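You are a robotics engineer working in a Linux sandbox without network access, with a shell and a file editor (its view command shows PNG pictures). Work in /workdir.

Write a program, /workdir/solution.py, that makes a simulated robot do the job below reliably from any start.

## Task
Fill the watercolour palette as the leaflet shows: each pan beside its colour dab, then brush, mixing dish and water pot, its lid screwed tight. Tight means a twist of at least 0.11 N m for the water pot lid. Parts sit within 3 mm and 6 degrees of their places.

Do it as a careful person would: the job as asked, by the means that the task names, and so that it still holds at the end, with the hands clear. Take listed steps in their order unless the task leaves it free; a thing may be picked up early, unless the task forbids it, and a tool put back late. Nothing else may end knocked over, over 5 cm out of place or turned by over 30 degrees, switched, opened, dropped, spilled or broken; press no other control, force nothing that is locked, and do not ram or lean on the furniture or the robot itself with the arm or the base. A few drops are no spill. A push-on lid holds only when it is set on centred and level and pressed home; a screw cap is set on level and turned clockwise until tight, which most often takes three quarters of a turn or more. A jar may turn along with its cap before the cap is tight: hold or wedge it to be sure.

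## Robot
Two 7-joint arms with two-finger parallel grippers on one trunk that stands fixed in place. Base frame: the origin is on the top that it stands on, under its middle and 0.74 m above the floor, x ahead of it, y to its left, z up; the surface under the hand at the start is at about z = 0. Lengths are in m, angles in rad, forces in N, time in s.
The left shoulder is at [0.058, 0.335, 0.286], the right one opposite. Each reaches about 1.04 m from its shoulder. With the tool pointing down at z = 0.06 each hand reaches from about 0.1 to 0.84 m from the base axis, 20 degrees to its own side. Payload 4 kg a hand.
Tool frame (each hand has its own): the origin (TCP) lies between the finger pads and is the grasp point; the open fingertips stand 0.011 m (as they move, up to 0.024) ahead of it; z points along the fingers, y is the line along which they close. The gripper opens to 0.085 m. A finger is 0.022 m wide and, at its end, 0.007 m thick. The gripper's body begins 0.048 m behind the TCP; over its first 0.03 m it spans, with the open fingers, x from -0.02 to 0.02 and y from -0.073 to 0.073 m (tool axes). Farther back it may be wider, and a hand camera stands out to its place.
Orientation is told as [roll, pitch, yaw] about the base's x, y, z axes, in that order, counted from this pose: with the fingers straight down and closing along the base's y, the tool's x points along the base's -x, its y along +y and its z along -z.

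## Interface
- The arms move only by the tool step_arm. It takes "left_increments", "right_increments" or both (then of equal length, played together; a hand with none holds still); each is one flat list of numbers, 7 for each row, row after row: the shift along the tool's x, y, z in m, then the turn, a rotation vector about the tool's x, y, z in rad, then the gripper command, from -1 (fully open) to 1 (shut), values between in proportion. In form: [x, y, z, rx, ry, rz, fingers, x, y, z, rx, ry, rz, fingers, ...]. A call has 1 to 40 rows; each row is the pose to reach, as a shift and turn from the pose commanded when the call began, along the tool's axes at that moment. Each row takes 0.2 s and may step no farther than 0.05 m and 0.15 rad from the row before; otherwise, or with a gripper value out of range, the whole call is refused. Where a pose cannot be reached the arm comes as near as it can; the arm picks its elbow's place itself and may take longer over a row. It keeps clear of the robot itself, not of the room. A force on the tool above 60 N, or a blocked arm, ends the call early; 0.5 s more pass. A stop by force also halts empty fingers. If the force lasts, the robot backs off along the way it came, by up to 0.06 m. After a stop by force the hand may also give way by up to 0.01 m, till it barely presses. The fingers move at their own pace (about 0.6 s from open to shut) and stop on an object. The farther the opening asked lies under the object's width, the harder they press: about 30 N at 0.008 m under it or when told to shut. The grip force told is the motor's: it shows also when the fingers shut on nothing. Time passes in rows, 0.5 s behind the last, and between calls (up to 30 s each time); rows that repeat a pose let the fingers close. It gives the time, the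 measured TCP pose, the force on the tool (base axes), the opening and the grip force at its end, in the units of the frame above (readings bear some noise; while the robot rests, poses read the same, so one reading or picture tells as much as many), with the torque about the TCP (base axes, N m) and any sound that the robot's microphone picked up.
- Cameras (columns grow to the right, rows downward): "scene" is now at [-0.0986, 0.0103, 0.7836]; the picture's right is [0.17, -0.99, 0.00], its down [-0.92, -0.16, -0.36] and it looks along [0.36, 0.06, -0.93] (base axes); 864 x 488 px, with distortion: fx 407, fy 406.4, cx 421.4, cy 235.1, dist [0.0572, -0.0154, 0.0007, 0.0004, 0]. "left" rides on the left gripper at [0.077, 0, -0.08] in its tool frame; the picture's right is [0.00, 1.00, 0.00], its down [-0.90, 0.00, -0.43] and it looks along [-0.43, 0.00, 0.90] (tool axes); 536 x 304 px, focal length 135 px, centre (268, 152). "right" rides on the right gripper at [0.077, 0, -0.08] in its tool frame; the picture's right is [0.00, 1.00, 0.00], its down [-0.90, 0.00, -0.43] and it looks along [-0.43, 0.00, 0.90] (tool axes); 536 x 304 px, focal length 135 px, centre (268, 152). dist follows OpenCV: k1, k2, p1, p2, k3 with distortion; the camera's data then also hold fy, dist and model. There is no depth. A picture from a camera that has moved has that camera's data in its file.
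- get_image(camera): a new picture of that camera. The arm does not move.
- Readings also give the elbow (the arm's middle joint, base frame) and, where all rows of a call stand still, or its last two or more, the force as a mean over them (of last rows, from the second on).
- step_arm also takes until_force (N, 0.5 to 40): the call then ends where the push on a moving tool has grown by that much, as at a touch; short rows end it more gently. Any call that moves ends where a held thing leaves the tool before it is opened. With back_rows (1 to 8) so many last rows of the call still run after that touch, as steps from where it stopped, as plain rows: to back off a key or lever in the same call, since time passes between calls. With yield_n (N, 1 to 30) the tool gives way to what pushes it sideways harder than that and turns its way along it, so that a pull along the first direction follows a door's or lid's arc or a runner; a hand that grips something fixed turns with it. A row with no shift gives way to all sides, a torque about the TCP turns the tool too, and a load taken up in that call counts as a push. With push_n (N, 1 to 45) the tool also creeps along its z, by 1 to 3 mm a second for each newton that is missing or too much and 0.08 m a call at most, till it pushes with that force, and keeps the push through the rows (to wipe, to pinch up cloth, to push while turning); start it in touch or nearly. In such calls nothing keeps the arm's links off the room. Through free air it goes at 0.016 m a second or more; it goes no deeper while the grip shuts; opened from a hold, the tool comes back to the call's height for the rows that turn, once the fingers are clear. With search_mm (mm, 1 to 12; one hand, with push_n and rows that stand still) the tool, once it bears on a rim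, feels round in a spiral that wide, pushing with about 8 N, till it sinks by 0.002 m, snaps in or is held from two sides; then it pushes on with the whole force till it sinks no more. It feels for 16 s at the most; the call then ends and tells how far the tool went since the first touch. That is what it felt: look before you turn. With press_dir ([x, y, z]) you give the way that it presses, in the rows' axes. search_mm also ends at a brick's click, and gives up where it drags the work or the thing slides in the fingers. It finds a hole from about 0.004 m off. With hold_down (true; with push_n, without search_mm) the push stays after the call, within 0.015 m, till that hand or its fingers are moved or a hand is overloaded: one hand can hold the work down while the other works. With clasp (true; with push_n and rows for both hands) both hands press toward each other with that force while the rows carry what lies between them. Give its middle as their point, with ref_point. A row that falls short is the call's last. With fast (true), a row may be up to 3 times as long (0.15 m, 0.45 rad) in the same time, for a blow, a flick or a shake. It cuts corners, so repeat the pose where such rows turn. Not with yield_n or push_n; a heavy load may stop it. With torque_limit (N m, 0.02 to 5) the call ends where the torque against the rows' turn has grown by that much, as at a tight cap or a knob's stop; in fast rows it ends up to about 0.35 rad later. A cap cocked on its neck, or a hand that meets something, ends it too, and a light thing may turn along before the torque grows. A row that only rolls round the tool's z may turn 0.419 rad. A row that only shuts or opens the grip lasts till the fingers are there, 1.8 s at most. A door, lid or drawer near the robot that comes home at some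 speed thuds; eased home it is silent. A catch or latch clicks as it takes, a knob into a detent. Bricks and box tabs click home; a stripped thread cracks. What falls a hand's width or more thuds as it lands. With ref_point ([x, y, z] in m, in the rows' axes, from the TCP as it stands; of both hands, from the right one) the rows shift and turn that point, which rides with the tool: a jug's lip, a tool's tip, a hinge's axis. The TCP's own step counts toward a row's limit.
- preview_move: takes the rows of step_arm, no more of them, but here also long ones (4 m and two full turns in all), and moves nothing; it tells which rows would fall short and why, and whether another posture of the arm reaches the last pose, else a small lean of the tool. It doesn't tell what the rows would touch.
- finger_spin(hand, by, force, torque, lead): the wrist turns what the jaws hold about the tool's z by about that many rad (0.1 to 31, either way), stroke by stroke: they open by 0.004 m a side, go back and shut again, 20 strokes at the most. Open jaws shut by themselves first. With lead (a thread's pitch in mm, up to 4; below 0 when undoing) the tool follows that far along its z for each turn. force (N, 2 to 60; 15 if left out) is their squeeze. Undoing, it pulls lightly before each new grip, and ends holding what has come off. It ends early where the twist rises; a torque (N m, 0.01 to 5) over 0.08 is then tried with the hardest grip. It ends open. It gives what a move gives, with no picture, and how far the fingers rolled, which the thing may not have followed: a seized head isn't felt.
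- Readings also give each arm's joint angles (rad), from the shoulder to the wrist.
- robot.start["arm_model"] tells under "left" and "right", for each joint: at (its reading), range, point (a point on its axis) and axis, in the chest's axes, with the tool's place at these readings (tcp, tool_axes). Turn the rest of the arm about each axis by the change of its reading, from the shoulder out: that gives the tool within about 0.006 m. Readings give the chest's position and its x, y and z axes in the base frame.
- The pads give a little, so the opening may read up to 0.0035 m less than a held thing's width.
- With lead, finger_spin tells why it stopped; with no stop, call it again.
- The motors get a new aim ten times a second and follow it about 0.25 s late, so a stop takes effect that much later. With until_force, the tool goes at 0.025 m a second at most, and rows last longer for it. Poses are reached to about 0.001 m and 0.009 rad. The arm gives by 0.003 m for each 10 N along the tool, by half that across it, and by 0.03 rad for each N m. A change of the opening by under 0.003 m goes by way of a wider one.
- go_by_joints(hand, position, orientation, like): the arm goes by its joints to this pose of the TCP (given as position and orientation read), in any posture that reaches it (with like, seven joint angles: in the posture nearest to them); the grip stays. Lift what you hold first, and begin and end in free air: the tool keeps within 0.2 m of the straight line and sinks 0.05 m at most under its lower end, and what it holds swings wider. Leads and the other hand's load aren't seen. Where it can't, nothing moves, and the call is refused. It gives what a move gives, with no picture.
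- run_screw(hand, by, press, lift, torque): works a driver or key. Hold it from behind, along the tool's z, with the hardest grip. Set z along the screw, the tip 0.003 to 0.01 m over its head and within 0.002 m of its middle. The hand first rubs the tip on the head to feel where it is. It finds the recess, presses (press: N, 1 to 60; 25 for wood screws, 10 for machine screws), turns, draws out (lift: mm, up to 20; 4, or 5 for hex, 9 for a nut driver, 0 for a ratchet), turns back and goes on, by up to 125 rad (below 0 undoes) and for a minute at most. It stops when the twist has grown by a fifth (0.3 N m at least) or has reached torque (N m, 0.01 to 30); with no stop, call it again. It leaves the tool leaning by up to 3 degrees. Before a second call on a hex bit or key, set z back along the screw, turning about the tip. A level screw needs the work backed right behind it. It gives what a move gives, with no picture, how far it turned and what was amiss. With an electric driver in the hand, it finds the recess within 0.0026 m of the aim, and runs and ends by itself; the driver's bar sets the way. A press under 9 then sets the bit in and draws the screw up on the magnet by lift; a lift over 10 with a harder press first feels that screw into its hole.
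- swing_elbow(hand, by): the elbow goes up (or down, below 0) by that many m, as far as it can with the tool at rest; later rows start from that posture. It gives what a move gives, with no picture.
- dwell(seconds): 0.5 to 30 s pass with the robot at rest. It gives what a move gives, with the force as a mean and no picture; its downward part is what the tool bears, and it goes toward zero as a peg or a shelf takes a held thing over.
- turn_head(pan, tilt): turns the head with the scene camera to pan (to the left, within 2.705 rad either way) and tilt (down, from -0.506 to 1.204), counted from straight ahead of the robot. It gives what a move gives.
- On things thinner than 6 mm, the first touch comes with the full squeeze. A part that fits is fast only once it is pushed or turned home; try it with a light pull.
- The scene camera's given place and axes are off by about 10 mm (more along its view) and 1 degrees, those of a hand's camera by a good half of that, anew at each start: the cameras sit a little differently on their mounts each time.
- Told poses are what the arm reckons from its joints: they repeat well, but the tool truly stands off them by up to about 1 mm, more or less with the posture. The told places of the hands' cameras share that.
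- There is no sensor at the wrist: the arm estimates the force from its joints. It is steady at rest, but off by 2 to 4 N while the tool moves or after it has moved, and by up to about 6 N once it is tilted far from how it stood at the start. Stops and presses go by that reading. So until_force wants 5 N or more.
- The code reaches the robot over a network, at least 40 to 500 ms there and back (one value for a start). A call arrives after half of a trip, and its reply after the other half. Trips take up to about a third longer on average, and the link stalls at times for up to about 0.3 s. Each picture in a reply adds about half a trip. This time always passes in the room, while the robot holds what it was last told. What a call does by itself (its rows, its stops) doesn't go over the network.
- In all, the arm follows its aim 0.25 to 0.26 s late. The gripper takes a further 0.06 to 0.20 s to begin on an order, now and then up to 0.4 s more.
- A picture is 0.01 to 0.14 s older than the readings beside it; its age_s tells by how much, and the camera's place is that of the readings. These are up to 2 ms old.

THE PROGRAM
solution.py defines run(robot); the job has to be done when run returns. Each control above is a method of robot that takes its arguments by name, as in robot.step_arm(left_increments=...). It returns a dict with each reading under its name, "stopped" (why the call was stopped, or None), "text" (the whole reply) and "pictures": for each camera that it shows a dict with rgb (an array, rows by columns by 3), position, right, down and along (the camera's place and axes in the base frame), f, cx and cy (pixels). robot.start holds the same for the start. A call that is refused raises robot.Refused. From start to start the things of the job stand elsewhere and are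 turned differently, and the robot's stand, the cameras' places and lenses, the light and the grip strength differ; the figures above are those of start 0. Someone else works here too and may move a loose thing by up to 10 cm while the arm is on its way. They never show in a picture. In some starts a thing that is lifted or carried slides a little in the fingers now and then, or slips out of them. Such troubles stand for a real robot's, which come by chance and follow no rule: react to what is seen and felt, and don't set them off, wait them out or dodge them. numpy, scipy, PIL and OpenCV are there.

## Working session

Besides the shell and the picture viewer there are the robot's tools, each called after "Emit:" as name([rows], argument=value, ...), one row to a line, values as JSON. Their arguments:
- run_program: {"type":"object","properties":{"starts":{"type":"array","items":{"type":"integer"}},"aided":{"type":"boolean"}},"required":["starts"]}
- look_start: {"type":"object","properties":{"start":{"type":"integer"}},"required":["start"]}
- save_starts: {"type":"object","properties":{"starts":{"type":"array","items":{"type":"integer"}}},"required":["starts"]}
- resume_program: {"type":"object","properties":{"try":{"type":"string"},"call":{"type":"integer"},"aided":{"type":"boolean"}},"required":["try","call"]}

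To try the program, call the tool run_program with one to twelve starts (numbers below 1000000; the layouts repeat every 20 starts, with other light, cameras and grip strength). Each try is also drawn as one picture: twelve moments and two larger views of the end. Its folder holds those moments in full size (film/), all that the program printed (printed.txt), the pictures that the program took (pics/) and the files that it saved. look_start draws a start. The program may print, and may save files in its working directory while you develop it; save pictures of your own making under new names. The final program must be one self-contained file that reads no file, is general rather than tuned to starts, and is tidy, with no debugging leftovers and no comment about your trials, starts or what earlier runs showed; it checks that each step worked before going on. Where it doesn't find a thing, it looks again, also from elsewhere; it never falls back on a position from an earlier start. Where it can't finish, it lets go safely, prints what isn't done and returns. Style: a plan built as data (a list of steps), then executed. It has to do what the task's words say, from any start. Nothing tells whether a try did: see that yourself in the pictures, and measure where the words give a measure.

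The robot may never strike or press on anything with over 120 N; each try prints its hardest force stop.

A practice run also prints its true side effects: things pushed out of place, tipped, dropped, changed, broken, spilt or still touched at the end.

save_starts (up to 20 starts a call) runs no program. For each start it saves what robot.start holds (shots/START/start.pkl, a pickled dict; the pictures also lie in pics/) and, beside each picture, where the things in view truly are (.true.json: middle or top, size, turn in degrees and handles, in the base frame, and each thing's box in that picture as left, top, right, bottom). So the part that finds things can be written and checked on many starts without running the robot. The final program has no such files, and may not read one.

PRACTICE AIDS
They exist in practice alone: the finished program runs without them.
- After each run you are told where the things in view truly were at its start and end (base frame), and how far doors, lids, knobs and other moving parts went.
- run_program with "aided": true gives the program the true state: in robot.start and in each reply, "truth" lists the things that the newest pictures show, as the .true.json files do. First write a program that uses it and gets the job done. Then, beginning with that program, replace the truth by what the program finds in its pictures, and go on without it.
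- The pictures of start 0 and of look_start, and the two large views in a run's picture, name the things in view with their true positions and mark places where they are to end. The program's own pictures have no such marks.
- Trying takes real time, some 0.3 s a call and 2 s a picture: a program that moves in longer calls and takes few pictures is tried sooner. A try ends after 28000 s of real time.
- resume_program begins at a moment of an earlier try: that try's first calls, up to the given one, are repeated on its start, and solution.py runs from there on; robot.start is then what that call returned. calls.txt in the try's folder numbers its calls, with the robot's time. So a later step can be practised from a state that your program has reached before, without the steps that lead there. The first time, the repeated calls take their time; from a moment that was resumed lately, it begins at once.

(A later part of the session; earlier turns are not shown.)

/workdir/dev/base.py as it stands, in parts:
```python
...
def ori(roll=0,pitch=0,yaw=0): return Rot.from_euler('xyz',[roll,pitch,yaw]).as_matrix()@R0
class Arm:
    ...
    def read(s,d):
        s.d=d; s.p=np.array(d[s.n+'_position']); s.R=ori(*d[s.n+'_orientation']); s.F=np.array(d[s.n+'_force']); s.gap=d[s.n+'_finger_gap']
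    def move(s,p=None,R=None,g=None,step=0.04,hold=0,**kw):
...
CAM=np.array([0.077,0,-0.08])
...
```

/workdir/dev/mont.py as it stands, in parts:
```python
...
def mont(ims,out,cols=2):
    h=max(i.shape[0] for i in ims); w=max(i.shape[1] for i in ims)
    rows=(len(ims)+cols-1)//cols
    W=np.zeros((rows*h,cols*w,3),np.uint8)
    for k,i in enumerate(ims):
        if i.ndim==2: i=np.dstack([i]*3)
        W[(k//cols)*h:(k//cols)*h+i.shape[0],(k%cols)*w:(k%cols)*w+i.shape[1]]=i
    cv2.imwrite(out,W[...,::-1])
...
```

View /workdir/pics/pal.png

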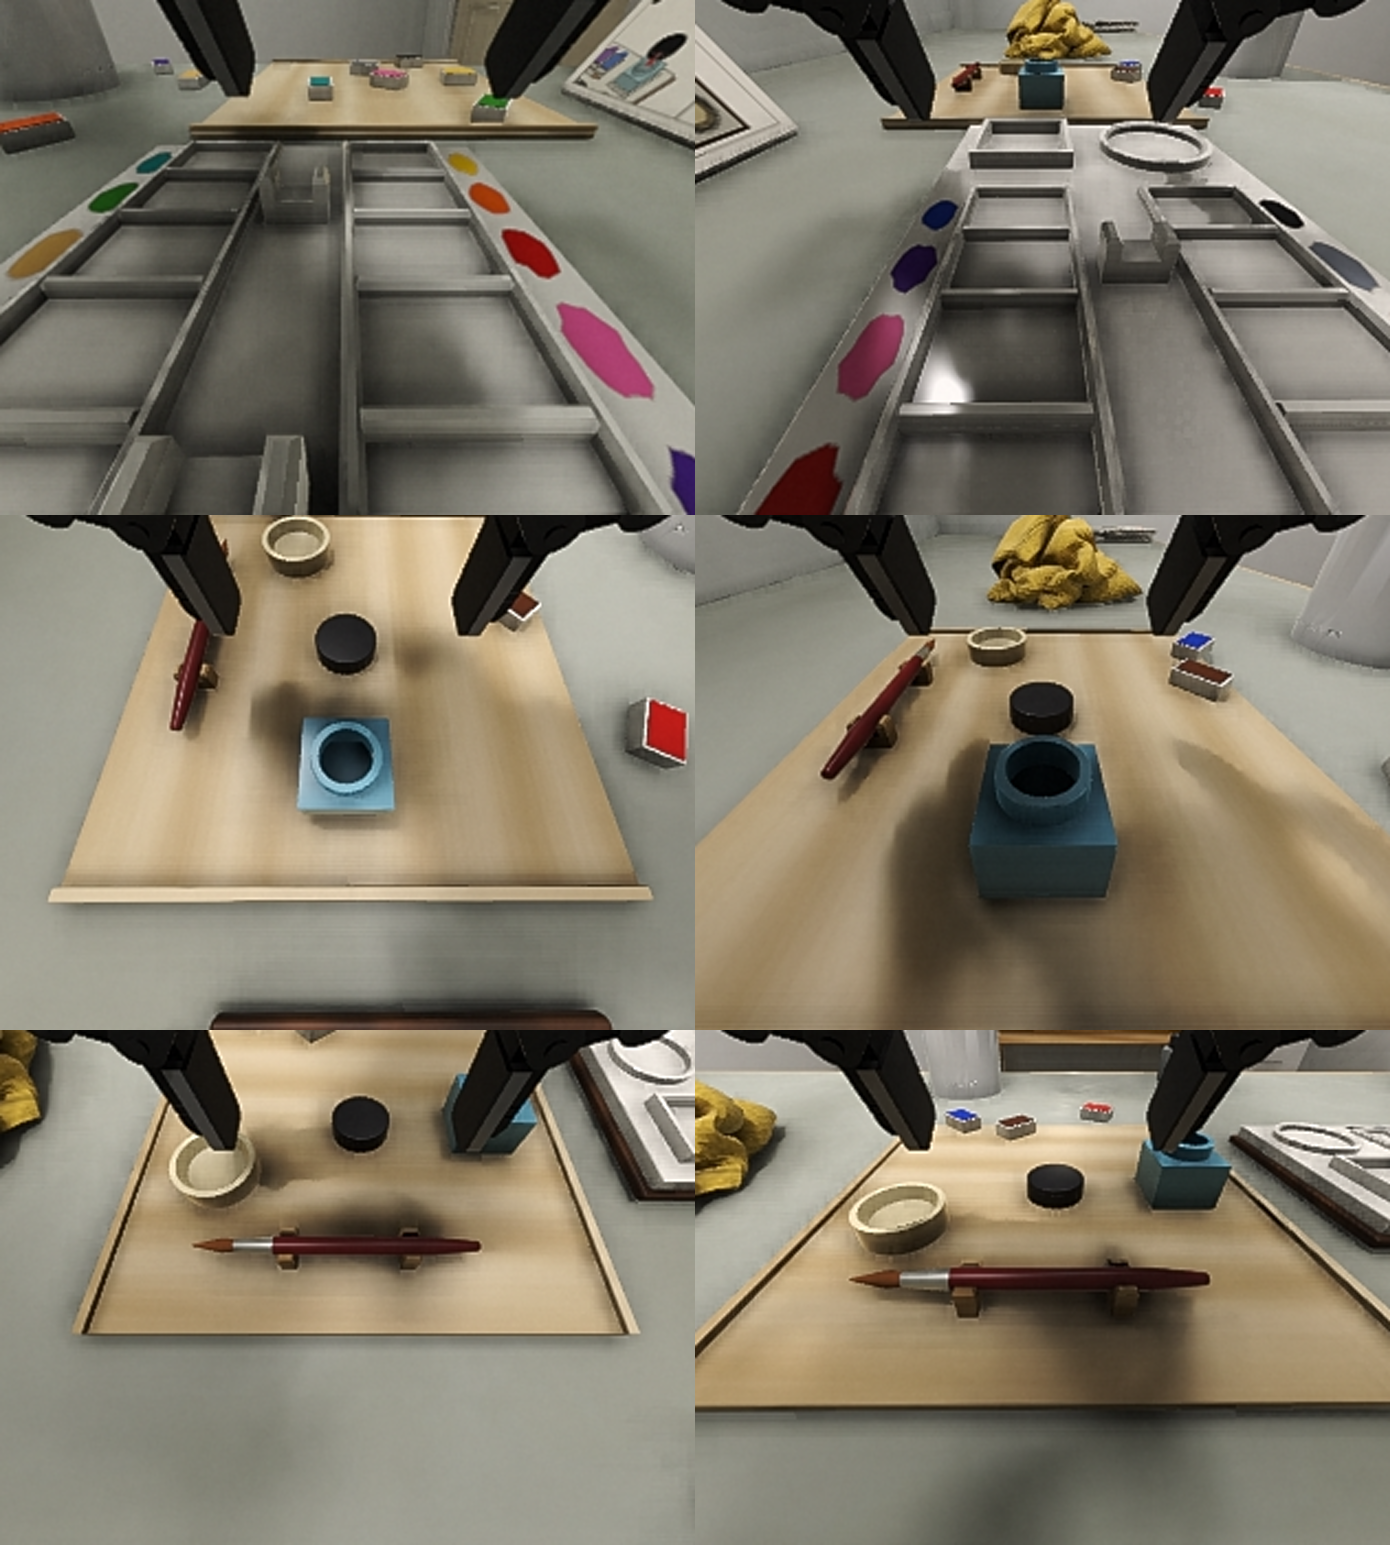

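```bash
cd /workdir/dev; cat > ba0.py <<'EOF'
from base import *; from mont import *
from scipy.optimize import least_squares
S=pickle.load(open('../runs/004_start0/shots.pkl','rb'))
def cam(s,x):
    p=s[0]; A=np.array([p['right'],p['down'],p['along']]).T; u,_,vt=np.linalg.svd(A); A=u@vt
    return p['position']+A@x[:3], A@Rot.from_rotvec(x[3:6]).as_matrix(), p['f']*(1+x[6]), np.array([p['cx']+x[7],p['cy']+x[8]]),x[9]
def proj(c,P):
    q=(P-c[0])@c[1]; n=q[...,:2]/np.maximum(q[...,2:],1e-3); return n*(1+c[4]*(n**2).sum(-1,keepdims=True))*c[2]+c[3]
def samp(s,c,P):
    uv=proj(c,P).astype(np.float32); return cv2.remap(s[0]['rgb'],uv[...,0],uv[...,1],cv2.INTER_LINEAR)
def dab(s,c,P):
    a=np.linspace(0,2*np.pi,48,endpoint=False); r=np.linspace(0,1.6,49)
    for it in range(3):
        d=np.stack([np.cos(a)*.005,np.sin(a)*.008,0*a],-1)
        G=P+d[:,None]*r[None,:,None]; uv=proj(c,G)
        if uv.min()<1 or uv[...,0].max()>534 or uv[...,1].max()>175: return None
        I=samp(s,c,G).astype(float); c0=np.median(I[:,:8].reshape(-1,3),0)
        D=np.linalg.norm(I-c0,axis=-1); top=np.median(D[:,36:44]);
        k=np.argmax(D>top*.5,1); ok=k>0
        if ok.mean()<.7: return None
        i=np.arange(48); rr=r[k-1]+(top*.5-D[i,k-1])/(D[i,k]-D[i,k-1]+1e-9)*r[1]; rr=np.where(ok,rr,1.6)
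        poly=(d*rr[:,None])[:,:2]*1000; m=cv2.moments(poly.astype(np.float32))
        P=P+np.array([m['m10'],m['m01'],0])/m['m00']/1000
    if not ok.all() or not 85<m['m00']<150: return None
    return proj(c,P),m['m00']
if __name__=='__main__':
    X={'left':np.zeros(10),'right':np.zeros(10)}
    D=np.array([[.333+sx*.054,.057+.088-.022*i,.013] for sx in(1,-1) for i in range(6)])
    g=np.stack(np.meshgrid(np.arange(.42,.25,-.0005),np.arange(.18,-.07,-.0005),indexing='ij'),-1); g=np.dstack([g,g[...,0]*0+.013])
    ims=[]
    for i in (3,7,10,20):
        im=samp(S[i],cam(S[i],np.zeros(10)),g)
        for P in D: cv2.circle(im,(int((.18-P[1])/.0005),int((.42-P[0])/.0005)),2,(0,0,0),-1)
        ims.append(im)
    mont(ims,'../pics/a.png')
EOF
python3 ba0.py
```

```text
(no output)
```

View /workdir/pics/a.png

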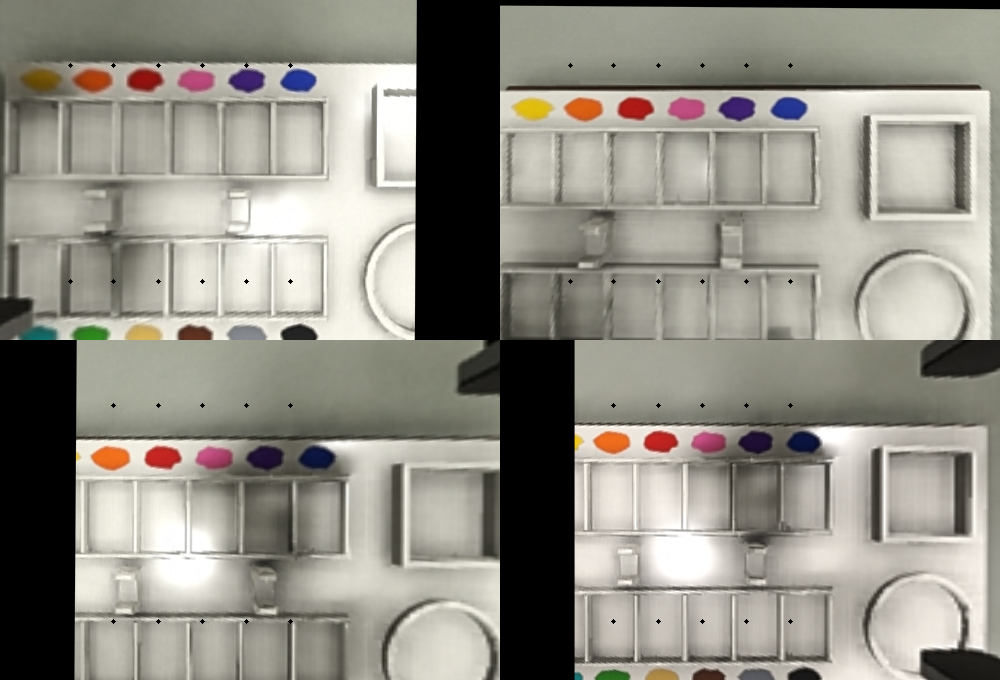

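```bash
cd /workdir/dev; cat > ba1.py <<'EOF'
from ba0 import *
import ba0
COL=np.array([[235,195,30],[230,100,25],[190,25,25],[225,100,155],[80,40,140],[35,60,180],[20,145,145],[50,145,35],[220,180,90],[100,52,35],[135,140,155],[30,30,32]],float)
def feat(im):
    l=np.log(im.astype(np.float32)+25); f=np.dstack([l[...,0]-l[...,1],l[...,2]-l[...,1],0.4*l.mean(-1)]); return f-cv2.GaussianBlur(f,(0,0),7)
def match(s,c):
    g=np.stack(np.meshgrid(np.arange(.18,.44,.001),np.arange(-.03,.23,.001),indexing='ij'),-1); g=np.dstack([g,g[...,0]*0+.016])
    uv=proj(c,g).astype(np.float32); im=cv2.remap(s[0]['rgb'],uv[...,0],uv[...,1],cv2.INTER_LINEAR,borderValue=(200,200,200)); F=feat(im); best=(-1,)
    for sc in (.92,.96,1,1.04,1.08):
        T=np.full((170,170,3),220,np.uint8); D=np.array([[sx*61,62.5-25*i] for sx in(1,-1) for i in range(6)])*sc
        for d,cl in zip(D,COL): cv2.ellipse(T,((d[1]+85,d[0]+85),(17,10),0),tuple(cl),-1)
        r=cv2.matchTemplate(F,feat(T),cv2.TM_CCORR); i,j=np.unravel_index(r.argmax(),r.shape)
        if r.max()>best[0]: best=(r.max(),g[i+85,j+85]+np.c_[D/1000,np.zeros(12)])
    return best[1]
idx=[i for i in range(27) if i!=18]
X={'left':np.zeros(10),'right':np.zeros(10)}; D=None
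for rnd in range(3):
    obs=[]
    for i in idx:
        c=cam(S[i],X[S[i][3]]); G=match(S[i],c) if rnd==0 else D
        for k in range(12):
            o=dab(S[i],c,G[k])
            if o: obs.append((i,k,*o[0],o[1]))
    obs=np.array(obs)
    if D is None: D=np.array([[.31+sx*.061,.1+.0625-.025*i,.016] for sx in(1,-1) for i in range(6)])
    for full in (1,0):
        def res(x):
            r=[]
            for i in idx:
                o=obs[obs[:,0]==i]; xx=x[:10] if S[i][3]=='left' else x[10:20]
                r.append((proj(cam(S[i],xx),x[20:].reshape(12,3)[o[:,1].astype(int)])-o[:,2:4]).ravel())
            return np.concatenate(r+[x[[6,7,8,9,16,17,18,19]]*(1e-3 if full else 1e5)])
        f=least_squares(res,np.r_[X['left'],X['right'],D.ravel()],loss='soft_l1',f_scale=.5,x_scale='jac')
        np.set_printoptions(precision=4,suppress=True,linewidth=150)
        if rnd==2: print(len(obs),np.median(abs(f.fun)),np.std(f.fun),'\n',f.x[:10],'\n',f.x[10:20])
    X={'left':f.x[:10],'right':f.x[10:20]}; D=f.x[20:].reshape(12,3)
print(np.c_[D*1000,[np.median(obs[obs[:,1]==k,4]) for k in range(12)]].round(2))
r=f.fun[:-8].reshape(-1,2)
for i in idx:
    m=obs[:,0]==i; print(i,m.sum(),r[m].mean(0).round(2),r[m].std(0).round(2),end=' | ')
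pickle.dump((X,D,obs),open('ba.pkl','wb'))
for i in (0,3,7,20):
    p=S[i][0]; print(S[i][2].T@(p['position']-S[i][1]),S[i][2].T@p['along'],S[i][2].T@p['right'])
EOF
sed -i 's/85<m\[.m00.\]<150/90<m["m00"]<190/; s/np.cos(a)\*.005,np.sin(a)\*.008/np.cos(a)*.005,np.sin(a)*.0085/' ba0.py; python3 ba1.py
```

```text
226 0.13357960256713852 0.2623217589460245 
 [ 0.0094 -0.0053  0.0074  0.0092 -0.0101 -0.0054 -0.002  -0.5678 -0.9295  0.006 ] 
 [ 0.0005 -0.0018  0.0009 -0.0236 -0.0079 -0.0064 -0.0138 -0.4945  0.7852 -0.0152]
226 0.16245451785216147 0.3033202189060121 
 [ 0.0094 -0.0054  0.0078  0.0029 -0.0061 -0.0072 -0.     -0.     -0.      0.    ] 
 [ 0.0003 -0.0013 -0.0013 -0.0137 -0.0036 -0.0067  0.     -0.     -0.     -0.    ]
[[366.59 145.48  18.47 115.5 ]
 [366.59 122.23  18.57 130.63]
 [366.81  98.92  18.71 123.46]
 [366.66  75.74  18.6  125.9 ]
 [366.91  52.74  18.62 129.47]
 [366.96  29.64  18.59 124.1 ]
 [251.74 144.8   18.9  131.25]
 [251.97 121.82  18.86 129.77]
 [252.27  98.25  18.99 133.29]
 [252.47  75.38  19.16 124.97]
 [252.54  52.28  19.09 142.18]
 [252.68  28.99  19.11 125.32]]
0 12 [0.   0.22] [0.13 0.1 ] | 1 6 [0.21 0.61] [0.12 0.1 ] | 2 9 [-0.07  0.33] [0.2  0.15] | 3 8 [-0.07 -0.  ] [0.06 0.09] | 4 8 [-0.22 -0.19] [0.07 0.07] | 5 10 [0.09 0.14] [0.1  0.06] | 6 8 [-0.05 -0.07] [0.06 0.05] | 7 6 [-0.18 -0.52] [0.11 0.06] | 8 6 [-0.08 -0.15] [0.07 0.05] | 9 9 [ 0.08 -0.08] [0.15 0.14] | 10 10 [0.22 0.06] [0.17 0.17] | 11 7 [0.28 0.02] [0.1  0.23] | 12 12 [ 0.23 -0.14] [0.11 0.09] | 13 12 [-0.07 -0.  ] [0.06 0.08] | 14 8 [-0.15 -0.03] [0.14 0.15] | 15 11 [0.22 0.03] [0.07 0.11] | 16 8 [-0.16 -0.11] [0.1  0.06] | 17 8 [-0.22 -0.1 ] [0.11 0.07] | 19 12 [ 0.12 -0.53] [0.14 0.15] | 20 10 [-0.45  0.12] [0.09 0.14] | 21 8 [-0.42  0.04] [0.24 0.16] | 22 6 [0.53 0.97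] [0.09 0.2 ] | 23 9 [0.7  0.15] [0.29 0.16] | 24 6 [0.29 0.64] [0.07 0.15] | 25 12 [-0.13 -0.08] [0.07 0.07] | 26 5 [-0.26 -0.49] [0.37 0.23] | [ 0.0771  0.0001 -0.0798] [-0.4265  0.0012  0.9044] [ 0.0001  1.     -0.0012]
[ 0.0767  0.0004 -0.0798] [-0.4325  0.0006  0.9017] [-0.0019  1.     -0.0016]
[ 0.0762 -0.0003 -0.0801] [-0.4322 -0.0009  0.9018] [-0.0016  1.      0.0002]
[ 0.0778  0.0007 -0.0807] [-0.4286 -0.001   0.9035] [-0.0002  1.      0.001 ]
```

```bash
cd /workdir/dev; cat > ba2.py <<'EOF'
from ba0 import *
import re
X,D,obs=pickle.load(open('ba.pkl','rb'))
st=pickle.load(open('../shots/0/start.pkl','rb'))
def fk(n,q):
    m=st['arm_model'][n]; R=np.eye(3); t=np.zeros(3)
    for a,p,d in zip(m['axis'],m['point'],np.array(q)-m['at']):
        r=Rot.from_rotvec(np.array(a)/np.linalg.norm(a)*d).as_matrix(); t=t+R@(p-r@p); R=R@r
    return R@m['tcp']+t+[0,0,.2858], R@np.array(m['tool_axes']).T
rows=[]
for l in open('../runs/004_start0/printed.txt'):
    b=re.findall(r'\[([^\]]*)\]',l); v=[np.array([float(x) for x in s.replace(',',' ').split()]) for s in b]
    if len(v)>4: rows.append(v)
a=np.radians(25.4); A0=np.array([[0,1,0],[-np.cos(a),0,-np.sin(a)],[-np.sin(a),0,np.cos(a)]]).T
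P={}
for i,s in enumerate(S):
    v=min(rows,key=lambda v:np.linalg.norm(v[0]-s[1]))
    c=cam(s,np.zeros(10)); Rc=c[1]@A0.T
    P[i]=dict(meas=(s[1],s[2]),cmd=(s[1]-v[1]/1000,Rot.from_rotvec(-v[2]).as_matrix()@s[2]),cam=(c[0]-Rc@CAM,Rc),fk=fk(s[3],v[4]))
np.set_printoptions(precision=4,suppress=True,linewidth=150)
ks=['meas','cmd','cam','fk']
for a_ in range(4):
  for b in range(a_):
    d=np.array([np.r_[P[i][ks[a_]][0]-P[i][ks[b]][0],Rot.from_matrix(P[i][ks[a_]][1]@P[i][ks[b]][1].T).as_rotvec()] for i in range(19)]); print(ks[a_],ks[b],(d.std(0)*1000).round(2))
idx=sorted(set(obs[:,0].astype(int)))
for use in (['meas'],['cmd'],['cam'],['fk'],['meas','cam'],['meas','cam','fk']):
  for full in (0,1):
    T={i:(np.mean([P[i][u][0] for u in use],0),Rot.from_matrix([P[i][u][1] for u in use]).mean().as_matrix()) for i in idx}
    def res(x):
        r=[]
        for i in idx:
            o=obs[obs[:,0]==i]; xx=x[:10] if S[i][3]=='left' else x[10:20]; p,R=T[i]
            c=(p+R@(CAM+A0@xx[:3]),R@A0@Rot.from_rotvec(xx[3:6]).as_matrix(),135.3*(1+xx[6]),np.array([267.5,151.5])+xx[7:9],xx[9])
            r.append((proj(c,x[20:].reshape(12,3)[o[:,1].astype(int)])-o[:,2:4]).ravel())
        return np.concatenate(r+[x[[6,7,8,9,16,17,18,19]]*(1e-3 if full else 1e5)])
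    f=least_squares(res,np.r_[X['left'],X['right'],D.ravel()],loss='soft_l1',f_scale=.5,x_scale='jac')
    print(use,np.median(abs(f.fun)).round(3),np.std(f.fun).round(3),f.x[:10],f.x[10:20],f.x[22::3].mean().round(4))
EOF
python3 ba2.py; python3 -c "
import pickle
for s in range(0,20,3):
    d=pickle.load(open(f'../shots/{s}/start.pkl','rb'))['pictures']; print([(d[c]['f'],d[c]['cx'],d[c]['cy'],d[c].get('dist'),d[c]['rgb'].shape) for c in ('left','right')],d['scene']['position'])"
```

```text
cmd meas [0.36 0.35 0.25 2.58 1.86 2.3 ]
cam meas [0.27 0.26 0.24 1.45 0.91 0.8 ]
cam cmd [0.27 0.36 0.32 2.46 1.78 2.31]
fk meas [0.41 0.41 0.14 1.04 0.96 1.03]
fk cmd [0.59 0.4  0.29 2.56 1.87 2.36]
fk cam [0.52 0.52 0.23 1.64 1.13 1.16]
['meas'] 0.182 0.279 [ 0.0092 -0.0059  0.0078  0.0017 -0.0075 -0.0065  0.      0.      0.     -0.    ] [ 0.0009 -0.0015 -0.0014 -0.0133 -0.0096 -0.0027 -0.      0.      0.      0.    ] 0.0183
['meas'] 0.172 0.27 [ 0.0092 -0.0058  0.0075  0.0025 -0.0074 -0.0069  0.0027  0.0627 -0.0113  0.0014] [ 0.0006 -0.0014 -0.0029 -0.0027 -0.0093 -0.0025  0.008  -0.2061 -1.3683  0.0146] 0.0183
['cmd'] 0.208 0.39 [ 0.0093 -0.0051  0.0081  0.0055 -0.0105  0.001   0.     -0.      0.     -0.    ] [ 0.0016 -0.001  -0.0008 -0.0093 -0.0149  0.0009 -0.      0.     -0.      0.    ] 0.0185
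['cmd'] 0.186 0.352 [ 0.0092 -0.0051  0.0083  0.0003 -0.0116  0.0003  0.0003 -0.281   0.7798 -0.0053] [ 0.001  -0.0006 -0.0037  0.0157 -0.013   0.0025  0.0168 -0.0635 -3.2787  0.0311] 0.0185
['cam'] 0.164 0.296 [ 0.0092 -0.0055  0.0079  0.0058 -0.0089 -0.0052 -0.      0.      0.      0.    ] [ 0.0002 -0.0014 -0.0012 -0.0107 -0.0065 -0.0051  0.     -0.     -0.     -0.    ] 0.0188
['cam'] 0.134 0.262 [ 0.0094 -0.0053  0.0074  0.0092 -0.0101 -0.0054 -0.002  -0.0678 -0.4295  0.006 ] [ 0.0005 -0.0018  0.0009 -0.0236 -0.0079 -0.0064 -0.0138  0.0055  1.2852 -0.0152] 0.0188
['fk'] 0.288 0.492 [ 0.0094 -0.0049  0.007   0.0034 -0.0087 -0.0064  0.      0.     -0.     -0.    ] [ 0.0014 -0.0003 -0.0016 -0.0095 -0.0129 -0.0013 -0.      0.     -0.      0.    ] 0.0192
['fk'] 0.284 0.463 [ 0.0097 -0.0047  0.007   0.0106 -0.006  -0.0086 -0.0063  0.551  -1.1077  0.0005] [ 0.0009 -0.0003 -0.0031  0.0044 -0.0082 -0.0025 -0.0052  0.2949 -2.4192  0.0189] 0.0193
['meas', 'cam'] 0.104 0.174 [ 0.0092 -0.0056  0.0078  0.0039 -0.0082 -0.0057 -0.      0.      0.      0.    ] [ 0.0005 -0.0014 -0.0013 -0.012  -0.0081 -0.0041 -0.     -0.     -0.     -0.    ] 0.0186
['meas', 'cam'] 0.1 0.169 [ 0.0093 -0.0055  0.0074  0.0059 -0.0089 -0.0059  0.0015 -0.0128 -0.2129  0.0041] [ 0.0006 -0.0016 -0.0009 -0.0133 -0.009  -0.0045 -0.0025 -0.1698  0.0101 -0.0019] 0.0186
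['meas', 'cam', 'fk'] 0.116 0.203 [ 0.0092 -0.0054  0.0076  0.0037 -0.0084 -0.0053  0.      0.     -0.      0.    ] [ 0.0007 -0.0011 -0.0014 -0.0111 -0.0094 -0.0026 -0.      0.     -0.      0.    ] 0.0188
['meas', 'cam', 'fk'] 0.107 0.198 [ 0.0094 -0.0053  0.0073  0.0063 -0.0079 -0.0064 -0.0003  0.1642 -0.3405  0.0022] [ 0.0006 -0.0012 -0.0016 -0.0082 -0.0083 -0.0034 -0.0029  0.0467 -0.6589  0.0046] 0.0188
[(135.3, 268.0, 152.0, None, (304, 536, 3)), (135.3, 268.0, 152.0, None, (304, 536, 3))] [-0.0986  0.0103  0.7836]
[(135.3, 268.0, 152.0, None, (304, 536, 3)), (135.3, 268.0, 152.0, None, (304, 536, 3))] [-0.0923  0.0125  0.7916]
[(135.3, 268.0, 152.0, None, (304, 536, 3)), (135.3, 268.0, 152.0, None, (304, 536, 3))] [-0.0924  0.0202  0.7931]
[(135.3, 268.0, 152.0, None, (304, 536, 3)), (135.3, 268.0, 152.0, None, (304, 536, 3))] [-0.0975  0.0203  0.7891]
[(135.3, 268.0, 152.0, None, (304, 536, 3)), (135.3, 268.0, 152.0, None, (304, 536, 3))] [-0.0967 -0.0083  0.7876]
[(135.3, 268.0, 152.0, None, (304, 536, 3)), (135.3, 268.0, 152.0, None, (304, 536, 3))] [-0.0944  0.0114  0.7897]
[(135.3, 268.0, 152.0, None, (304, 536, 3)), (135.3, 268.0, 152.0, None, (304, 536, 3))] [-0.1003 -0.0144  0.7859]
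```

```bash
cd /workdir/dev; cat > geo.py <<'EOF'
from ba0 import *
from scipy.ndimage import map_coordinates
X,D,obs=pickle.load(open('ba.pkl','rb'))
a=np.radians(25.4); A0=np.array([[0,1,0],[-np.cos(a),0,-np.sin(a)],[-np.sin(a),0,np.cos(a)]]).T
T={}
for i,s in enumerate(S):
    c=cam(s,np.zeros(10)); Rc=c[1]@A0.T
    T[i]=((s[1]+c[0]-Rc@CAM)/2,Rot.from_matrix([s[2],Rc]).mean().as_matrix())
def mk(i,x):
    xx=x[:6] if S[i][3]=='left' else x[6:12]; p,R=T[i]
    return (p+R@(CAM+A0@xx[:3]),R@A0@Rot.from_rotvec(xx[3:6]).as_matrix(),135.3,np.array([267.5,151.5]),0)
idx=sorted(set(obs[:,0].astype(int)))
def res(x): return np.concatenate([(proj(mk(i,x),x[12:].reshape(12,3)[obs[obs[:,0]==i][:,1].astype(int)])-obs[obs[:,0]==i][:,2:4]).ravel() for i in idx])
f=least_squares(res,np.r_[X['left'][:6],X['right'][:6],D.ravel()],loss='soft_l1',f_scale=.3,x_scale='jac')
D=f.x[12:].reshape(12,3); C={i:mk(i,f.x) for i in range(len(S))}
O=D.mean(0); v=(D[0]-D[5]+D[6]-D[11]); v/=np.linalg.norm(v); u=(D[:6]-D[6:]).mean(0); u-=v*(u@v); u/=np.linalg.norm(u); B=np.array([u,v,np.cross(u,v)])
# per view polish
for i in idx:
    o=obs[obs[:,0]==i]; c=C[i]
    g=least_squares(lambda x:np.r_[(proj((c[0]+x,)+c[1:],D[o[:,1].astype(int)])-o[:,2:4]).ravel(),x*300],np.zeros(3)); C[i]=(c[0]+g.x,)+c[1:]
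def W(p): return O+np.asarray(p)/1000@B
if __name__=='__main__':
    np.set_printoptions(precision=2,suppress=True); print(O*1000,B,((D-O)@B.T*1000))
    ims=[]
    for z in (3.5,):
        g=np.stack(np.meshgrid(np.arange(70,-70,-.2),np.arange(80,-155,-.2),indexing='ij'),-1); g=np.dstack([g,g[...,0]*0+z])
        st=[]
        for i in (0,2,3,4,6,7,8,9,10,19,20,22,23,24):
            uv=proj(C[i],W(g)).astype(np.float32); im=cv2.remap(S[i][0]['rgb'],uv[...,0],uv[...,1],cv2.INTER_CUBIC).astype(float); im[(uv[...,1]<1)|(uv[...,1]>180)]=np.nan; st.append(im)
        im=np.nan_to_num(np.nanmean(st,0)).astype(np.uint8)
        for k in range(-150,81,10): cv2.putText(im,str(k),(int((80-k)*5)-10,10),0,.35,(255,0,0)); im[12:20,int((80-k)*5)]=255,0,0
        for k in range(-60,61,10): cv2.putText(im,str(k),(0,int((70-k)*5)),0,.35,(255,0,0))
        im[::50,::50]=255,0,0;im[1::50,::50]=255,0,0
        ims.append(im)
    mont(ims,'../pics/a.png',1)
EOF
python3 geo.py
```

```text
[309.79  86.96  18.57] [[ 1.  0. -0.]
 [-0.  1. -0.]
 [ 0.  0.  1.]] [[ 57.43  57.97  -0.06]
 [ 57.25  34.58   0.08]
 [ 57.44  11.4    0.08]
 [ 57.19 -11.82  -0.06]
 [ 57.28 -34.86   0.04]
 [ 57.27 -58.01  -0.07]
 [-57.44  58.03  -0.01]
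 [-57.35  35.03  -0.04]
 [-57.26  11.52  -0.05]
 [-57.24 -11.35   0.03]
 [-57.26 -34.56   0.06]
 [-57.28 -57.93   0.01]]
```

View /workdir/pics/a.png

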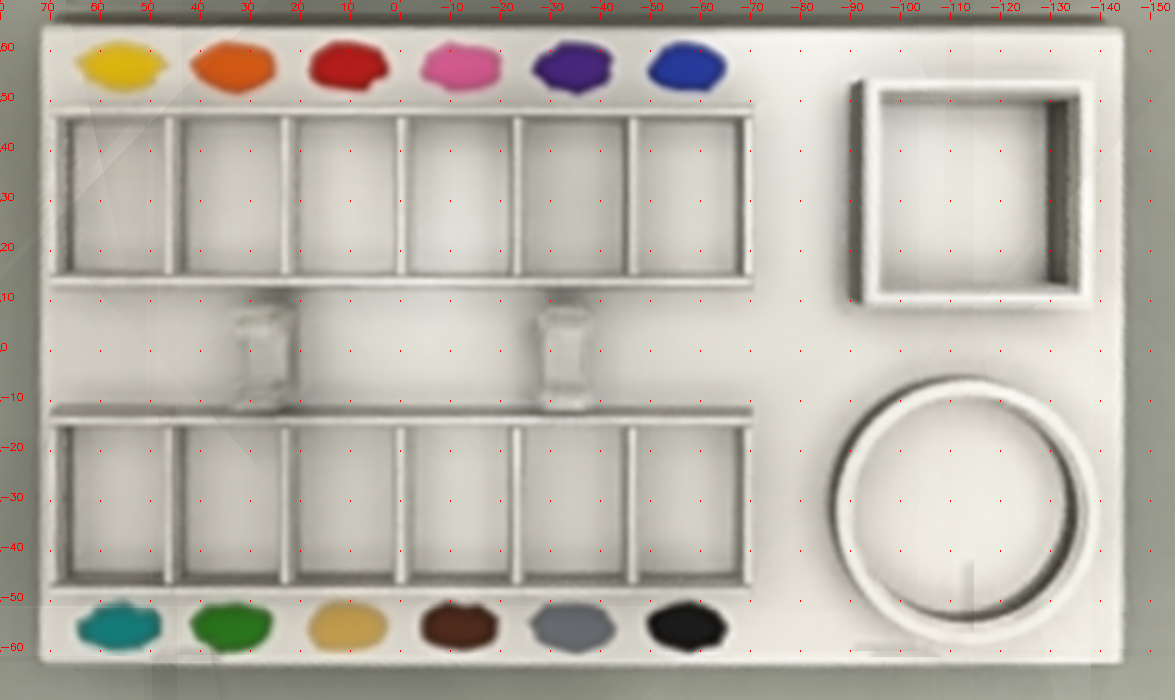

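```bash
cd /workdir/dev; cat > geo2.py <<'EOF'
from geo import *
def plane(views,fn,a,b,sc,edge=False,world=False,tick=5):
    A,Bb=np.meshgrid(np.arange(a[0],a[1],1/sc),np.arange(b[1],b[0],-1/sc)); g=np.stack(np.broadcast_arrays(*fn(A,Bb)),-1); st=[]
    for i in views:
        uv=proj(C[i],g/1000 if world else W(g)).astype(np.float32); im=cv2.remap(S[i][0]['rgb'],uv[...,0],uv[...,1],cv2.INTER_CUBIC).astype(float); im[(uv[...,1]<1)|(uv[...,1]>185)]=np.nan; st.append(im)
    im=np.nan_to_num(np.nanmean(st,0)); lo,hi=np.percentile(im,[1,99.5]); im=np.clip((im-lo)/(hi-lo)*255,0,255).astype(np.uint8)
    for x in range(a[0],a[1]):
        if x%tick==0:
            if x%(2*tick)==0: cv2.putText(im,str(x),(int((x-a[0])*sc)-6,9),0,.33,(255,0,0))
            for y in range(b[0]+1,b[1]):
                if y%tick==0: cv2.circle(im,(int((x-a[0])*sc),int((b[1]-y)*sc)),1,(255,0,0),-1); cv2.putText(im,str(y),(0,int((b[1]-y)*sc)+3),0,.33,(255,0,0))
    return im
if __name__=='__main__':
    ims=[plane([14],lambda a,b:(a,23,b),(-20,20),(-5,20),10),plane([26],lambda a,b:(a,-29,b),(-20,20),(-5,20),10),plane([15],lambda a,b:(a,-36,b),(-20,20),(-5,20),10)]
    V=(0,1,2,3,4,5,6,7,8,9,10,11,19,20,21,22,23,24)
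    for z in (8,11,14): ims.append(plane(V,lambda a,b:(b,a,z),(-42,38),(-25,25),5))
    mont(ims,'../pics/a.png',3)
    ims=[plane((0,1,2,4,6,7,8,9,10,11,12,13,19,20,21,22,23,24,25),lambda a,b:(b,a,z),(-150,-80),(-65,65),4.5) for z in (0,5,7,9)]
    a=cv2.imread('../pics/a.png')[...,::-1]; mont([a,np.hstack(ims)],'../pics/a.png',1)
EOF
python3 geo2.py
```

```text
(no output)
```

View /workdir/pics/a.png

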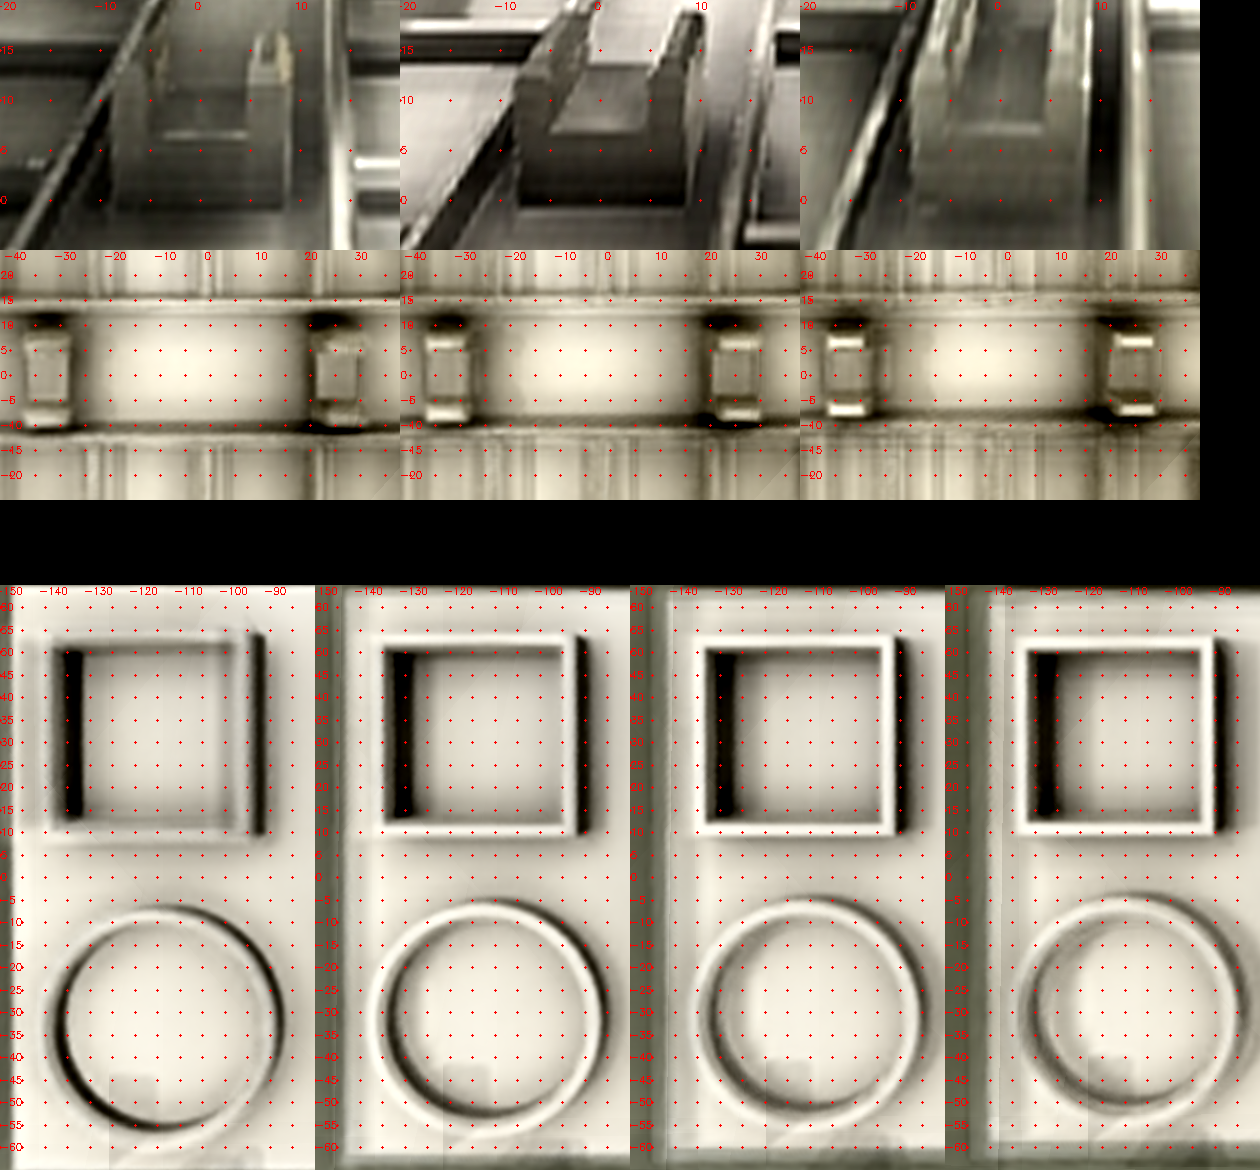

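```bash
cd /workdir/dev; python3 -c "
from geo import *; print(O,B,f.x[:12])"; cd ..; cat dev/base.py > solution.py; sed -i "s/print(s.n,'t',out\['t'\].*/print(s.n[0],out['t'],s.p,'err',np.round((s.p-p)*1000,1),'F',s.F,'gap',s.gap,out[s.n+'_grip_force'],[l for l in out['text'].split(chr(10)) if 'sound' in l or 'hear' in l])/" solution.py; cat >> solution.py <<'EOF'
def G(w): return float(np.clip(1-2*w/0.085,-1,1))
def tip(g): return 0.011+np.sqrt(.057**2-(g/2-.0055)**2)-.04336
def run(robot):
    L=Arm(robot,'left'); R=Arm(robot,'right')
    shots=[]
    def snap(a,tag):
        o=robot.get_image(camera=a.n); shots.append((o['pictures'][a.n],a.p,a.R,a.n,a.gap,o['truth'],tag))
        pickle.dump(shots,open('shots.pkl','wb'))
        t=min([t for t in o['truth'] if 'centre' in t],key=lambda t:np.linalg.norm(t['centre']-(a.p-[0,0,.03]))); print('  ',len(shots)-1,tag,t['name'],t['centre'],t['yaw'],t['tilt']); return o
    def W(u,v): return np.array([.30979+u/1000-0.0055*v/1000,.08696+v/1000+.0055*u/1000])
    def pp(a,xy,z0,yaw,w,lift,to,zt,yaw2,op=0.012):
        a.move([*xy,0.1],ori(0,0,yaw),g=-1)
        a.move([*xy,z0+0.06],hold=1); snap(a,'pre')
        z=z0+lift+tip(w)
        a.move(g=G(w+0.014),hold=2)
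        a.move([*xy,z],until_force=8)
        a.move(g=G(w-0.006),hold=3); snap(a,'grip')
        a.move([*xy,z+0.05]); a.move([*to,z+0.05],ori(0,0,yaw2))
        z=zt+lift+tip(w)
        a.move([*to,z+0.018],hold=1); snap(a,'over')
        o=a.move([*to,z-0.003],until_force=6); print('    expected',round(z,4))
        a.move(g=G(w+op),hold=2)
        a.move([*to,z+0.035]); a.move(g=-1,hold=2); return snap(a,'after')
    R.move([0.35,-0.35,0.2],ori(0,0,-2.5))
    L.move([0.38,0.1,0.2],ori(0,0,1.57))
    L.move([0.44,0.1,0.04],g=1)
    L.move([0.44,0.1,0.015],until_force=5); L.move(hold=2)
    L.move([0.44,0.1,0.04],g=G(0.044),hold=3)
    L.move([0.44,0.1,0.015],until_force=5); L.move(hold=2)
    L.move([0.44,0.1,0.1])
    d=np.radians
    o=pp(L,(0.418,0.233),0.006,d(-33+90),0.019,0.005,W(-31.3,34.8),0.018,3.1416+.0055,0.008); print([(t['name'],t.get('centre'),t.get('size'),t.get('yaw')) for t in o['truth'] if t['name']!='paint pan'])
    pp(L,(0.43,0.336),0.006,d(87),0.030,0.005,W(31.3,58),0.018,1.5763,0.006)
    pp(L,(0.344,0.38),0.006,d(81),0.030,0.005,W(-31.3,-34.8),0.018,1.5763,0.003)
    pp(L,(0.401,0.426),0.006,d(108),0.030,0.005,W(-31.3,-58),0.018,1.5763,0.006)
    L.move([0.35,0.35,0.2])
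    pp(R,(0.413,-0.230),0.0135,d(-90),0.009,0.0,W(0,-4),0.025,-1.5653,0.005)
    pp(R,(0.366,-0.301),0.006,d(-90),0.044,0.007,W(-31.3,-114),0.018,-1.5653,0.008)
    pp(R,(0.333,-0.15),0.006,d(-90),0.036,0.012,W(31.3,-114),0.018,-3.136,0.008)
    xy=(0.333,-0.222); a=R; to=W(31.3,-114)
    a.move([*xy,0.1],g=G(0.05)); z=0.006+0.003+tip(.034); a.move([*xy,z],until_force=8); a.move(g=G(0.028),hold=3); snap(a,'grip')
    a.move([*xy,0.1]); a.move([*to,0.1]); a.move([*to,0.09]); snap(a,'over')
    a.move([*to,0.06],until_force=6); snap(a,'on')
    for i in range(2):
        o=robot.finger_spin(hand='right',by=9,force=15,torque=0.15,lead=3); print([l for l in o['text'].split('\n') if not l.startswith(('left','chest','head'))],o['stopped'],[k for k in o if 'left' not in k and 'right' not in k]); a.read(o); a.cp=a.p.copy(); a.cR=a.R.copy(); snap(a,'spun')
        if o['stopped'] or 'twist' in o['text']: break
    a.move([*to,0.12],g=G(0.05)); a.move(g=-1,hold=2); snap(a,'after')
    a.move([0.36,-0.05,0.15],ori(0,0,-1.5)); a.move([0.42,-0.02,0.15],ori(0,-0.66,0))
    a.move([0.565,-0.02,0.14],hold=1); snap(a,'leaflet')
    a.move([0.56,-0.015,0.135],hold=1); snap(a,'leaflet')
    a.move([0.4,-0.2,0.2],ori())
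EOF
```

```text
[0.30978858 0.08696051 0.01857182] [[ 9.99988697e-01  4.35008786e-03 -1.91879712e-03]
 [-4.35072851e-03  9.99990481e-01 -3.29832176e-04]
 [ 1.91734406e-03  3.38176614e-04  9.99998105e-01]] [ 0.00920845 -0.00562898  0.00783348  0.00387473 -0.00824319 -0.00577521
  0.00054365 -0.00144335 -0.00132193 -0.01201614 -0.00810521 -0.00407241]
```

Emit:
run_program(starts=[0], aided=true)

```text
start 0: the program ran to its end; ended at 279 s after 146 calls; force stops 0; side effects: none; picture: runs/005_start0/film.png
truly, at the start (base frame, m): paint pan middle [0.43, 0.336, 0.012], turned -93.0 degrees; paint pan middle [0.147, 0.206, 0.006], turned -37.0 degrees; paint pan middle [0.173, -0.171, 0.006], turned -28.0 degrees; paint pan middle [0.363, 0.323, 0.012], turned -126.0 degrees; paint pan middle [0.217, -0.302, 0.012], turned 134.0 degrees; paint pan middle [0.304, 0.289, 0.012], turned 5.0 degrees; paint pan middle [0.418, 0.233, 0.012], turned -33.0 degrees; paint pan middle [0.177, 0.344, 0.006], turned 3.0 degrees; paint pan middle [0.234, -0.252, 0.012], turned -139.0 degrees; paint pan middle [0.344, 0.38, 0.012], turned 81.0 degrees; paint pan middle [0.401, 0.426, 0.012], turned -72.0 degrees; pocket brush middle [0.413, -0.235, 0.018], turned -90.0 degrees; square water pot middle [0.333, -0.15, 0.024], turned -90.0 degrees; mixing dish middle [0.366, -0.301, 0.014], turned -81.0 degrees; water pot lid middle [0.333, -0.222, 0.012], turned -90.0 degrees; palette leaflet middle [0.611, 0.113, 0.133], turned -93.0 degrees
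truly, at the end (base frame, m): paint pan middle [0.341, 0.144, 0.024], turned -90.0 degrees; paint pan middle [0.147, 0.206, 0.006], turned -37.0 degrees; paint pan middle [0.173, -0.171, 0.006], turned -28.0 degrees; paint pan middle [0.363, 0.323, 0.012], turned -126.0 degrees; paint pan middle [0.218, -0.302, 0.012], turned 134.0 degrees; paint pan middle [0.304, 0.289, 0.012], turned 5.0 degrees; paint pan middle [0.279, 0.121, 0.024], turned 90.0 degrees; paint pan middle [0.177, 0.344, 0.006], turned 3.0 degrees; paint pan middle [0.235, -0.252, 0.012], turned -139.0 degrees; paint pan middle [0.279, 0.052, 0.024], turned 90.0 degrees; paint pan middle [0.28, 0.029, 0.024], turned -90.0 degrees; pocket brush middle [0.31, 0.079, 0.03], turned -90.0 degrees; square water pot middle [0.342, -0.027, 0.036], turned -178.0 degrees; mixing dish middle [0.279, -0.027, 0.026], turned -81.0 degrees; water pot lid middle [0.342, -0.027, 0.053], turned 93.0 degrees; paint parts board middle [0.352, 0.334, 0.005], turned -89.0 degrees
 [0.342, -0.026, 0.07] -90.0 0
STOP stopped in row 1 (right hand): the force on the tool changed by as much as was asked; the commanded pose now lies on the row's line, as far along as the tool got
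r 202.1 [ 0.3416 -0.0268  0.0764] err [-0.1  0.1 16.4] F [ 0.8 -1.4  0.2] gap 0.0346 18.2 []
   30 on square water pot [0.342, -0.027, 0.036] -180.0 0
['t: 238.6', 'right_position: [0.3421, -0.0269, 0.0731]', 'right_orientation: [-0.007, 0.005, 0.428]', 'right_force: [0.7, -0.8, 0.2]', 'right_mean force: [1.2, -0.91, 0.09]', 'right_torque: [0.06, 0.12, 0.05]', 'right_finger_gap: 0.0511', 'right_grip_force: 0.0', 'right_joint angles: [1.386, 0.714, 0.846, 1.953, -0.726, 0.82, -2.845]', 'right_elbow: [0.1189, -0.0568, 0.6009]', 'fingers rolled: 9.006', 'strokes: 4'] None ['stopped', 'text', 't', 'chest position', 'chest axes', 'head pan, tilt', 'fingers rolled', 'strokes', 'truth', 'pictures']
   31 spun square water pot [0.342, -0.027, 0.036] 178.0 0
['t: 261.1', 'right_position: [0.3428, -0.0267, 0.0729]', 'right_orientation: [0.007, 0.003, -3.114]', 'right_force: [0.4, -1.3, 0.0]', 'right_mean force: [0.43, -1.29, -0.17]', 'right_torque: [0.06, 0.0, -0.13]', 'right_finger_gap: 0.0511', 'right_grip_force: 0.0', 'right_joint angles: [0.883, 0.581, 0.087, 1.936, -0.07, 0.63, -0.728]', 'right_elbow: [0.2111, -0.1541, 0.6369]', 'fingers rolled: 0.209', 'strokes: 2', 'stopped: the twist at the wrist rose to the torque asked for'] the twist at the wrist rose to the torque asked for ['stopped', 'text', 't', 'chest position', 'chest axes', 'head pan, tilt', 'fingers rolled', 'strokes', 'truth', 'pictures']
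   32 spun square water pot [0.342, -0.027, 0.036] -178.0 0
r 263.3 [ 0.3419 -0.027   0.12  ] err [ 0.2 -0.1  0. ] F [-0.8 -0.9  0.7] gap 0.0504 0.1 []
r 265.2 [ 0.3419 -0.027   0.1198] err [ 0.2 -0.1 -0.2] F [-1.  -0.8  0.5] gap 0.0853 0.0 []
   33 after water pot lid [0.342, -0.027, 0.053] 93.0 0
r 268.9 [ 0.3604 -0.0504  0.1501] err [ 0.4 -0.4  0.1] F [ 1.  -1.2  0.1] gap 0.0853 0.2 []
r 272.1 [ 0.4195 -0.0197  0.1496] err [-0.5  0.3 -0.4] F [-0.3 -1.6  2.1] gap 0.0853 0.1 []
r 273.9 [ 0.5651 -0.0202  0.14  ] err [ 0.1 -0.2  0. ] F [ 1.8 -2.4 -0.2] gap 0.0853 0.0 []
   34 leaflet palette leaflet [0.611, 0.113, 0.133] -93.0 0
r 275.6 [ 0.5598 -0.0149  0.1345] err [-0.2  0.1 -0.5] F [ 1.1 -0.5 -0.5] gap 0.0853 0.1 []
   35 leaflet palette leaflet [0.611, 0.113, 0.133] -93.0 0
r 278.5 [ 0.4001 -0.1998  0.1999] err [ 0.1  0.2 -0.1] F [ 0.3 -1.8  0.8] gap 0.0853 0.0 []
```

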